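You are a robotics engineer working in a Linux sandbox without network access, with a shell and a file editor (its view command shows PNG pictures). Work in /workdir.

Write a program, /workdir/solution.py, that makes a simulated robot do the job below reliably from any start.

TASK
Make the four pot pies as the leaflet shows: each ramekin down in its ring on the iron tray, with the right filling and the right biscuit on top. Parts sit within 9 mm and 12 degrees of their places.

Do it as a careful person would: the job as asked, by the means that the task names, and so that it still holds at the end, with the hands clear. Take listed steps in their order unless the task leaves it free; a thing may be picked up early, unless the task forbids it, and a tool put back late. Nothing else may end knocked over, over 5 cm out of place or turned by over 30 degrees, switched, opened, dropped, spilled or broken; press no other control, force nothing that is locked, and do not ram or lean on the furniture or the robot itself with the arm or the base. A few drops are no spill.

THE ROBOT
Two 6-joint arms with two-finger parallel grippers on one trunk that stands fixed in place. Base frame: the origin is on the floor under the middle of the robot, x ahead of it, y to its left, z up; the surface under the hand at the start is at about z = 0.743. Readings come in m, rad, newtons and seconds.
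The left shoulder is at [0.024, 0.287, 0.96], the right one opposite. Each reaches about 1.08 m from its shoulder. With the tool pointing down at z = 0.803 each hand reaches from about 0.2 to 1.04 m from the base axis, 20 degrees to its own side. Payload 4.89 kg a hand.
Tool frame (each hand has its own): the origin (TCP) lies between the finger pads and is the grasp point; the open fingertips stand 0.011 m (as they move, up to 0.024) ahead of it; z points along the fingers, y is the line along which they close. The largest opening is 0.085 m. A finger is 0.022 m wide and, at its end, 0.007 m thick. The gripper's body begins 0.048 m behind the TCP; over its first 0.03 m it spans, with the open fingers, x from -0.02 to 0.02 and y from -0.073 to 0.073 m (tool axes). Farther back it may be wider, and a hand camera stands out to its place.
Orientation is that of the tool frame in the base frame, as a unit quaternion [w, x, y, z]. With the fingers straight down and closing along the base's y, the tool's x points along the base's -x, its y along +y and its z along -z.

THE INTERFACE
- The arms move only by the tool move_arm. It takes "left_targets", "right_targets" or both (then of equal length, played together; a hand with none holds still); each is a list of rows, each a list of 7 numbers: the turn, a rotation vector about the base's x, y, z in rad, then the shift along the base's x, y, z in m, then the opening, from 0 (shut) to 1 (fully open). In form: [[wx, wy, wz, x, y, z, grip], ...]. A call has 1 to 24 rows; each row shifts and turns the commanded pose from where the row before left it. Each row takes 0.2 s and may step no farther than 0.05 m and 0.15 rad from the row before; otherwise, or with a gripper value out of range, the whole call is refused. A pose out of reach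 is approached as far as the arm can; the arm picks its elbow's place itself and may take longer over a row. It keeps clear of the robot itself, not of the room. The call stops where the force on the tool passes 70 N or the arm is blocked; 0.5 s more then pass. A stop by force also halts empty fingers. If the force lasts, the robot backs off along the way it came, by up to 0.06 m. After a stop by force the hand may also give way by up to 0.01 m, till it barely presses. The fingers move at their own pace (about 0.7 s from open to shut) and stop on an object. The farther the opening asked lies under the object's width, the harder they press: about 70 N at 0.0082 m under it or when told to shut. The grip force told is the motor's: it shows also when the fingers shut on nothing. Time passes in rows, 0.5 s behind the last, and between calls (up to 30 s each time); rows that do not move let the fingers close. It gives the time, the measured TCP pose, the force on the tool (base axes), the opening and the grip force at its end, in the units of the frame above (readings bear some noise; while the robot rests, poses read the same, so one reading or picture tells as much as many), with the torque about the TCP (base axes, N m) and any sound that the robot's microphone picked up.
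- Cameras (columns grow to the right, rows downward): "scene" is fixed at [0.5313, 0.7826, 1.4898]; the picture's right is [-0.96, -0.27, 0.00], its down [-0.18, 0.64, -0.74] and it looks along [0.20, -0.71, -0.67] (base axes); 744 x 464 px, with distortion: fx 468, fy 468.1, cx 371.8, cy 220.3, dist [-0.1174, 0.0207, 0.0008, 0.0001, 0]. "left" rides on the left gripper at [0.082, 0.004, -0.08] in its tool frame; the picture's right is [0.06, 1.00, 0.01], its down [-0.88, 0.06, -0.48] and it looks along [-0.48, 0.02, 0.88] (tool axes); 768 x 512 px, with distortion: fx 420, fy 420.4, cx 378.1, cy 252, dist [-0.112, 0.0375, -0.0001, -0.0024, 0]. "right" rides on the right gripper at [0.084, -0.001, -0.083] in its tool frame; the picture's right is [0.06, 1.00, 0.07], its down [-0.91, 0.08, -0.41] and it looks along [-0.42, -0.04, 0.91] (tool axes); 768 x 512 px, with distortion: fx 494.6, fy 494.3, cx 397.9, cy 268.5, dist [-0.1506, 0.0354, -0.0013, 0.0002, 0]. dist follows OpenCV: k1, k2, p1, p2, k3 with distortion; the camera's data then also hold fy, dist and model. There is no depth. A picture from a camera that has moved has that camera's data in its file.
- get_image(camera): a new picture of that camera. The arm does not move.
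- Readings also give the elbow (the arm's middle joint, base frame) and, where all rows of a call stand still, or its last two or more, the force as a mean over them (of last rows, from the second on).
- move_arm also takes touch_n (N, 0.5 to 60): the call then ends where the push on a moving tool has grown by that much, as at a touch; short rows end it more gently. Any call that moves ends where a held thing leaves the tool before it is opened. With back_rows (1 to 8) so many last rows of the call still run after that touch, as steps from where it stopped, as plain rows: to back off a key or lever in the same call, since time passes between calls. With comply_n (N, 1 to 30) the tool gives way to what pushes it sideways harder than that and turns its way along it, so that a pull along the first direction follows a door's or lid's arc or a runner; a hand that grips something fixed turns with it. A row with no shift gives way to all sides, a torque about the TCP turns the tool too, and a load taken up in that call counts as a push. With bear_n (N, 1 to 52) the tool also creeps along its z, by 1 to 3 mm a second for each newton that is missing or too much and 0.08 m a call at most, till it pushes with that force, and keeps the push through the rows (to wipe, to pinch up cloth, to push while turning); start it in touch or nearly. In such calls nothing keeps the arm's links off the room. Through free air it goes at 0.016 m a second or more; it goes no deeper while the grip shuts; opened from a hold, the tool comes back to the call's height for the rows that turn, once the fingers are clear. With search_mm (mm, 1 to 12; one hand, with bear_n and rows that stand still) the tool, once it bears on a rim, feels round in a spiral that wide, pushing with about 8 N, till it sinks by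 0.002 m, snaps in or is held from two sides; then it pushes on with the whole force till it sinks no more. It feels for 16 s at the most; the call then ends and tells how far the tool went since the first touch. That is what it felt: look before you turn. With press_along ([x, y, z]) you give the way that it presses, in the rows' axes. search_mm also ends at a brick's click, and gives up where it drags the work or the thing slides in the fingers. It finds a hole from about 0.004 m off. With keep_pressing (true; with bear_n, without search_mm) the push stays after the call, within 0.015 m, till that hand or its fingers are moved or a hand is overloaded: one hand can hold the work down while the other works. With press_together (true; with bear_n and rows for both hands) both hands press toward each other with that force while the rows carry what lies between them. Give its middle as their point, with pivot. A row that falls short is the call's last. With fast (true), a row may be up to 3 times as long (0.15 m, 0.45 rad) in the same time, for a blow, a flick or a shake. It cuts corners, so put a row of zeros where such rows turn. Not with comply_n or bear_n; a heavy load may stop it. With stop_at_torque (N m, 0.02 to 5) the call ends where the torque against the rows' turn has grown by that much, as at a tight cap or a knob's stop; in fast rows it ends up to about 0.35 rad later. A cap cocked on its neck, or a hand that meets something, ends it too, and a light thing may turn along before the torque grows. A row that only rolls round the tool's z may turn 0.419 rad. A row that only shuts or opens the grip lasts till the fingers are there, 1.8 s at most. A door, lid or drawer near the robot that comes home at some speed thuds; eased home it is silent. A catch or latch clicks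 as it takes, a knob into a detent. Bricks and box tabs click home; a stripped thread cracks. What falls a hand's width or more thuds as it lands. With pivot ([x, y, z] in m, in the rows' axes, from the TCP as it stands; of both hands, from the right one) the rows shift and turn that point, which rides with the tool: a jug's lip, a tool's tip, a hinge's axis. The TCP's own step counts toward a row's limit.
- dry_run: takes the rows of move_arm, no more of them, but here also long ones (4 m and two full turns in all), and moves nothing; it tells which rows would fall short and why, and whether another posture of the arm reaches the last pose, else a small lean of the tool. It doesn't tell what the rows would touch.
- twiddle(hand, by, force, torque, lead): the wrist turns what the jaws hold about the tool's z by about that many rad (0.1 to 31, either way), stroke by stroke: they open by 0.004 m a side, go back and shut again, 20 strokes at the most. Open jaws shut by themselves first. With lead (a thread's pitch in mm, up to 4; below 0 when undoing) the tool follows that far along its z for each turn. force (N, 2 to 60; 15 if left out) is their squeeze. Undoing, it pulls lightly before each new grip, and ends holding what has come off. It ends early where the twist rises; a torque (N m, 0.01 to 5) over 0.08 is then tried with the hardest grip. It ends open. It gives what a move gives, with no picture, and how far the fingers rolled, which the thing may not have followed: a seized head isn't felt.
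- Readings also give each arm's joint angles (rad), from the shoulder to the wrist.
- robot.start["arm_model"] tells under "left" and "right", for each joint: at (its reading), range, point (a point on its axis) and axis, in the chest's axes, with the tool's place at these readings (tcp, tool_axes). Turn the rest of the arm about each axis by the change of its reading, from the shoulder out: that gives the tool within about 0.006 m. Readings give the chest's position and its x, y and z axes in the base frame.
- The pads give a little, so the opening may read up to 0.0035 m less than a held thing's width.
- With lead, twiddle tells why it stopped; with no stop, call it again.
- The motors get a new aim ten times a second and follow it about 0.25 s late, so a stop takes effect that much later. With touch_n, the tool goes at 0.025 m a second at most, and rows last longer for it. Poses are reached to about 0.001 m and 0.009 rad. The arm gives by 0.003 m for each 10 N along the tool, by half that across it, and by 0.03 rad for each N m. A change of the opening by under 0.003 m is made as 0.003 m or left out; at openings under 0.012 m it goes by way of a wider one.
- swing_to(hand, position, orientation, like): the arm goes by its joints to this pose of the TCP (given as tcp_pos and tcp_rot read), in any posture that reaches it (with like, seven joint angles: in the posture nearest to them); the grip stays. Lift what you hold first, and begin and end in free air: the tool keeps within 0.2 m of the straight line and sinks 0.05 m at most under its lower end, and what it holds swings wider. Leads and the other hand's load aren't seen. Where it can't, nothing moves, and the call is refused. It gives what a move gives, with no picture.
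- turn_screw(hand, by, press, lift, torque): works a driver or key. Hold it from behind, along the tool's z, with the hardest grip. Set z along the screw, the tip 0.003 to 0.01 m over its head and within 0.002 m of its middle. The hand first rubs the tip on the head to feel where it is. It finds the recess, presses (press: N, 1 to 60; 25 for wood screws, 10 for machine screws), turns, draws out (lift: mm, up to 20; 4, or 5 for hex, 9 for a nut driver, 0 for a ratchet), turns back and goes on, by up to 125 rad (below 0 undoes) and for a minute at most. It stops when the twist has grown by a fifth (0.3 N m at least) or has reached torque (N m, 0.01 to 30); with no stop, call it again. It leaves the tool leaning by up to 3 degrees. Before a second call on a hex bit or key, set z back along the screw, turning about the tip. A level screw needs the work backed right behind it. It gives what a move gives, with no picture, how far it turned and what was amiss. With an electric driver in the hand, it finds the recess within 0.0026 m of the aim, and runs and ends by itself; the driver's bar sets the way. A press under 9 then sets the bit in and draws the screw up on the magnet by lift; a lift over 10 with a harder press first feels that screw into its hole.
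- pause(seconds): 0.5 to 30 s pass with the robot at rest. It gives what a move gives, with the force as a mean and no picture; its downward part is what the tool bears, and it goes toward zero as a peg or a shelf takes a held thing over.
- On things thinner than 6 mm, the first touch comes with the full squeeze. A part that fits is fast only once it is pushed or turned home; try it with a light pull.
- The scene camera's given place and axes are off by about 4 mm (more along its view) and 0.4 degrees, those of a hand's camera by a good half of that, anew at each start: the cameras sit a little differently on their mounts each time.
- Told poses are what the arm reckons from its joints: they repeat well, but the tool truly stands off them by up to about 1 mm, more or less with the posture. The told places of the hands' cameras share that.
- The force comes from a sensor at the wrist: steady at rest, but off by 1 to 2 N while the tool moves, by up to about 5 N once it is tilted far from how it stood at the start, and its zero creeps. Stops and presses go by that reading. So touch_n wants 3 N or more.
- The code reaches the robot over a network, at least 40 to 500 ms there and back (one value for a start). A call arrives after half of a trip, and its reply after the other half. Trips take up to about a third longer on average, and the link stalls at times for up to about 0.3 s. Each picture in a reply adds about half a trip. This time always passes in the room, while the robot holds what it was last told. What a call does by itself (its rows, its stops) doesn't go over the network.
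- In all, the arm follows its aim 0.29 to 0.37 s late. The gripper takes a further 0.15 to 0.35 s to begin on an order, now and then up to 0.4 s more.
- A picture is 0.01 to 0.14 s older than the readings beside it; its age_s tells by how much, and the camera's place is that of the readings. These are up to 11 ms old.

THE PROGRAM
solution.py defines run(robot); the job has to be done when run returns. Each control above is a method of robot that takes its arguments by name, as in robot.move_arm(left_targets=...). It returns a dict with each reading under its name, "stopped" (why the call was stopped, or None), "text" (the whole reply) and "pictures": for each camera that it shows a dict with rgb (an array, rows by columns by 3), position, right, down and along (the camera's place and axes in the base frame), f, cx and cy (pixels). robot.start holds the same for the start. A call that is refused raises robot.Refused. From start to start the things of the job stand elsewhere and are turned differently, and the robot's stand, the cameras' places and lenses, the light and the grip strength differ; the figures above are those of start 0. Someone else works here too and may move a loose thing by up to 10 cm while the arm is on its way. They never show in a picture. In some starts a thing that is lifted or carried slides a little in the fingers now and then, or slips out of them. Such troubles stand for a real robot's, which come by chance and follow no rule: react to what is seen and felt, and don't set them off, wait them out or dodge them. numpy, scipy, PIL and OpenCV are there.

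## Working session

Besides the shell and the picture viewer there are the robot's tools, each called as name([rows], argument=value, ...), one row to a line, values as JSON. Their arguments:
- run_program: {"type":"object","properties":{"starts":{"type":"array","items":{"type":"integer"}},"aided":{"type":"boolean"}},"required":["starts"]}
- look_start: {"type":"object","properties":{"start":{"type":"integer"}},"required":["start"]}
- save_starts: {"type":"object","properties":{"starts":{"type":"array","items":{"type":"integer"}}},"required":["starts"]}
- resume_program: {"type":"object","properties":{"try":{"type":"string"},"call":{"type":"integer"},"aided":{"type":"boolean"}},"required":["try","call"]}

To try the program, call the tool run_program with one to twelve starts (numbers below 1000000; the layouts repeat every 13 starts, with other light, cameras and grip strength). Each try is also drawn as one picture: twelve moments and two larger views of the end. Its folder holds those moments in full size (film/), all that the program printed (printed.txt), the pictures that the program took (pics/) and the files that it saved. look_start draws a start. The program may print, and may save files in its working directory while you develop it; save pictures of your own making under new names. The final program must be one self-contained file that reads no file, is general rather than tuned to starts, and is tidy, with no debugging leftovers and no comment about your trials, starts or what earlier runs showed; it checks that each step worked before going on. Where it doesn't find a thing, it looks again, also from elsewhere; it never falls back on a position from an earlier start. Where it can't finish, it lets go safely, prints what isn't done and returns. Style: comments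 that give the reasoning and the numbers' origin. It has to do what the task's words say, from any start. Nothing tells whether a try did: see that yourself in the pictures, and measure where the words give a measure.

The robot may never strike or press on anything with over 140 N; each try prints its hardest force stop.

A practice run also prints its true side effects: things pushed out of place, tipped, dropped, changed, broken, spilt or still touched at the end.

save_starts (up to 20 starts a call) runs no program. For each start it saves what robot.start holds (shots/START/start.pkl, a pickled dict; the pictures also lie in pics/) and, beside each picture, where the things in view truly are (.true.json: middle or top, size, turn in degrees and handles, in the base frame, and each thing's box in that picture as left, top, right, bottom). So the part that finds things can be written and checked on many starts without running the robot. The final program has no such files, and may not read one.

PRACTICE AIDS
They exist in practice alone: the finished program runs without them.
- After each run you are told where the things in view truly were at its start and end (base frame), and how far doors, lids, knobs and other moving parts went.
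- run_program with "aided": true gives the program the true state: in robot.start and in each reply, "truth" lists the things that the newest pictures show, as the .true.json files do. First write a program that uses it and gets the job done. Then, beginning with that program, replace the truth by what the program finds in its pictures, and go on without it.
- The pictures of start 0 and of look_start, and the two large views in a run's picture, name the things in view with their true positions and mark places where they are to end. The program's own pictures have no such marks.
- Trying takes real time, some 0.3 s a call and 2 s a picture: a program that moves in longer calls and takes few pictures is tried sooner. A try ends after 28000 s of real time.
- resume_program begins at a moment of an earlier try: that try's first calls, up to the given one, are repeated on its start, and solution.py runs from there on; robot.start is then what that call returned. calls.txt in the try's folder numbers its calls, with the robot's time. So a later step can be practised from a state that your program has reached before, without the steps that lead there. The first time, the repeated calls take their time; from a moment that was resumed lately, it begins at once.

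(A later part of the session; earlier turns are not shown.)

View /workdir/view/a.png

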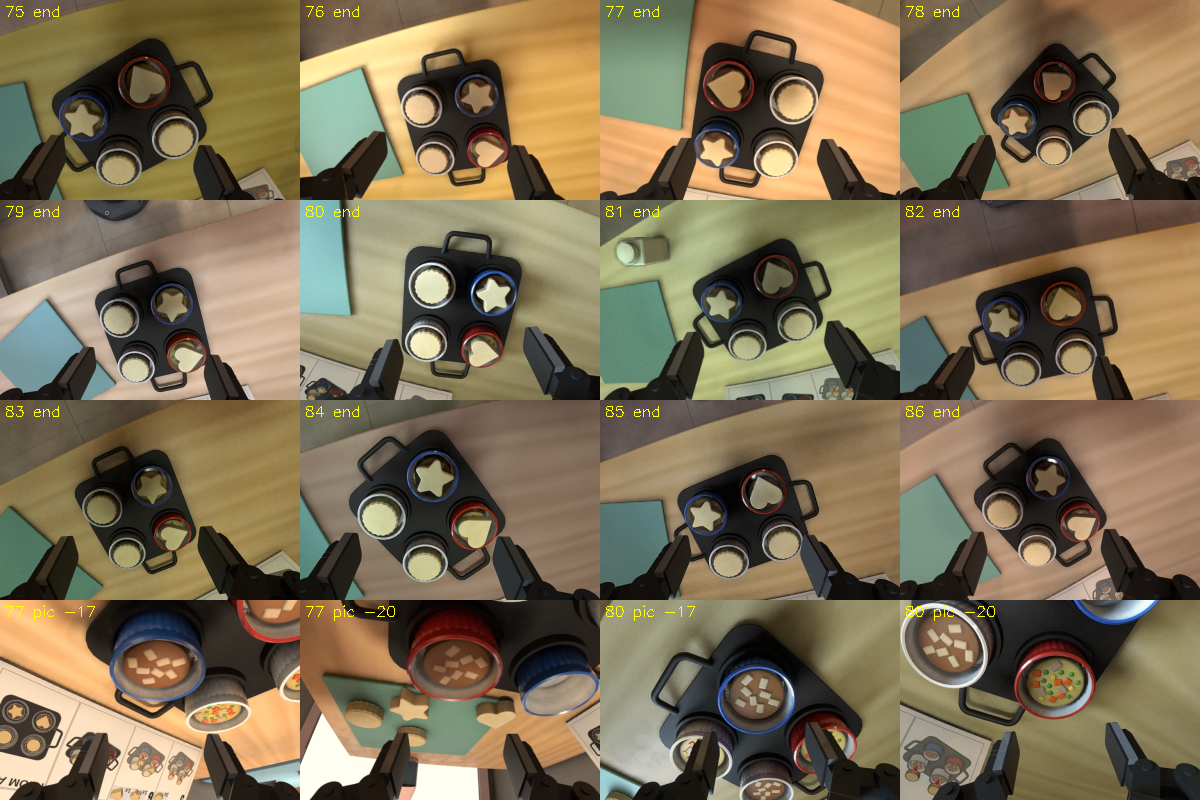

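View /workdir/view/b.png

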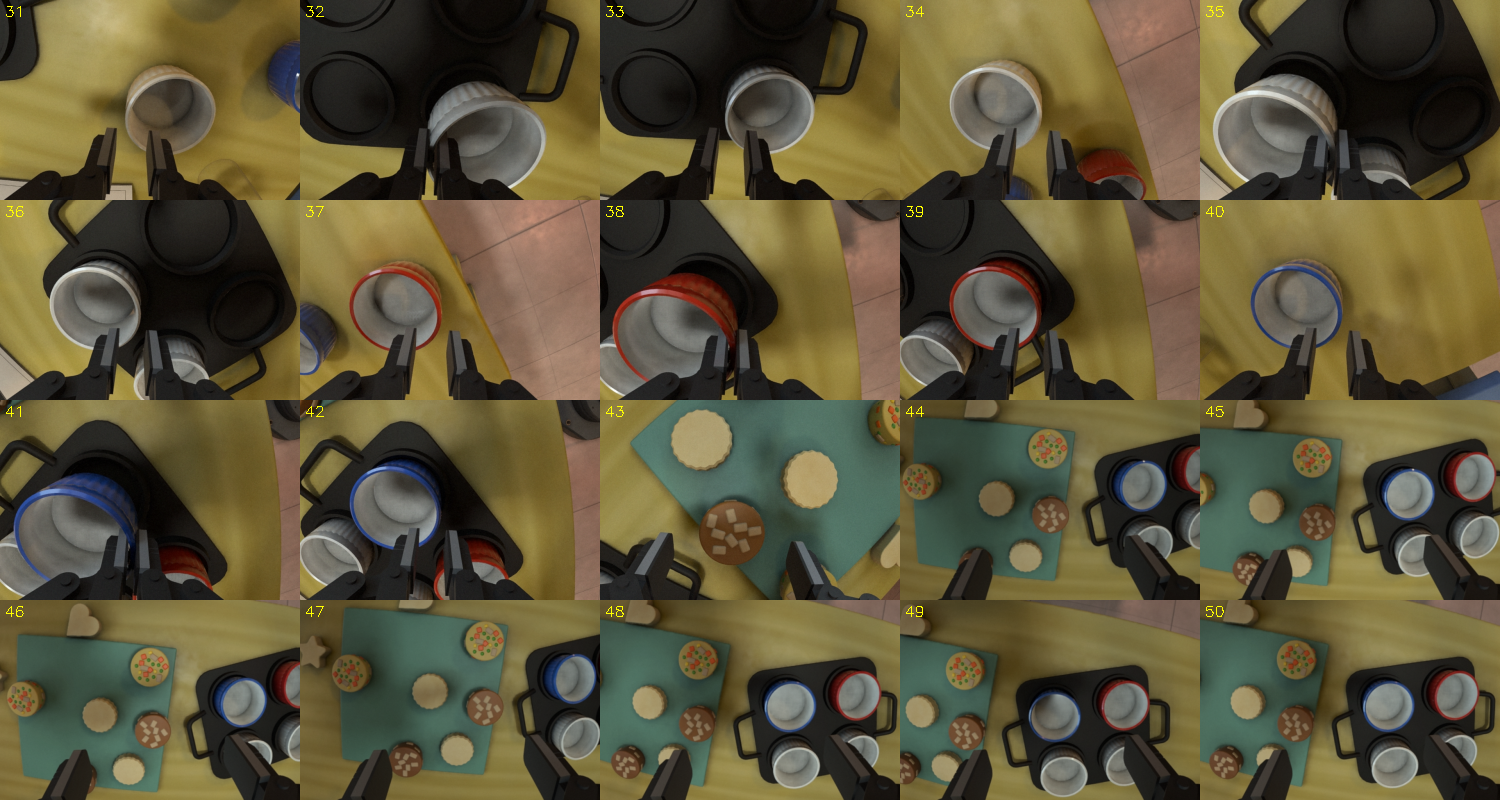

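run_program(starts=[87])

```text
start 87: the program ran to its end; ended at 780 s after 379 calls; force stops 0; side effects: none; picture: runs/037_start87/film.png
truly, at the start (base frame, m): iron pie tray middle [0.865, -0.062, 0.752], turned -109.0 degrees; white ramekin middle [0.986, 0.153, 0.761], turned -137.0 degrees; white ramekin middle [1.023, 0.29, 0.761], turned -33.0 degrees; red ramekin middle [0.882, 0.371, 0.761], turned 79.0 degrees; blue ramekin middle [0.986, -0.416, 0.769], turned 18.0 degrees; vegetable filling middle [0.89, -0.332, 0.763], turned 67.0 degrees; vegetable filling middle [0.957, -0.314, 0.763], turned -148.0 degrees; gravy filling middle [0.815, 0.275, 0.755], turned -34.0 degrees; gravy filling middle [0.852, -0.402, 0.763], turned -173.0 degrees; round biscuit middle [0.785, -0.302, 0.758], turned -144.0 degrees; round biscuit middle [0.834, -0.467, 0.758], turned -18.0 degrees; heart biscuit middle [0.79, -0.382, 0.758], turned -11.0 degrees; star biscuit middle [0.659, -0.383, 0.75], turned -4.0 degrees
truly, at the end (base frame, m): iron pie tray middle [0.865, -0.062, 0.752], turned -109.0 degrees; white ramekin middle [0.927, -0.029, 0.766], turned -138.0 degrees; white ramekin middle [0.893, -0.127, 0.766], turned -53.0 degrees; red ramekin middle [0.835, 0.002, 0.766], turned 76.0 degrees; blue ramekin middle [0.801, -0.096, 0.766], turned 14.0 degrees; vegetable filling middle [0.894, -0.128, 0.764], turned 63.0 degrees; vegetable filling middle [0.928, -0.029, 0.764], turned -151.0 degrees; gravy filling middle [0.835, 0.005, 0.764], turned -37.0 degrees; gravy filling middle [0.797, -0.097, 0.764], turned -178.0 degrees; round biscuit middle [0.927, -0.03, 0.787], turned -178.0 degrees; round biscuit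 middle [0.893, -0.128, 0.787], turned -21.0 degrees; heart biscuit middle [0.833, 0.003, 0.787], turned -110.0 degrees; star biscuit middle [0.803, -0.094, 0.787], turned -36.0 degrees
The four pies are made.
```

```bash
cd /workdir/dev; sed -i "s/^D='''75/D='''87 865,-62,752,-109 766,764,787 W927,-29 W893,-127 R835,2 B801,-96 V894,-128 V928,-29 G835,5 G797,-97 O927,-30 O893,-128 H833,3,-110 S803,-94,-36\n75/" chk036.py; python chk036.py | head -1
```

```text
87 worst 6.1 mm (G) 1.0 deg unlisted: []
```

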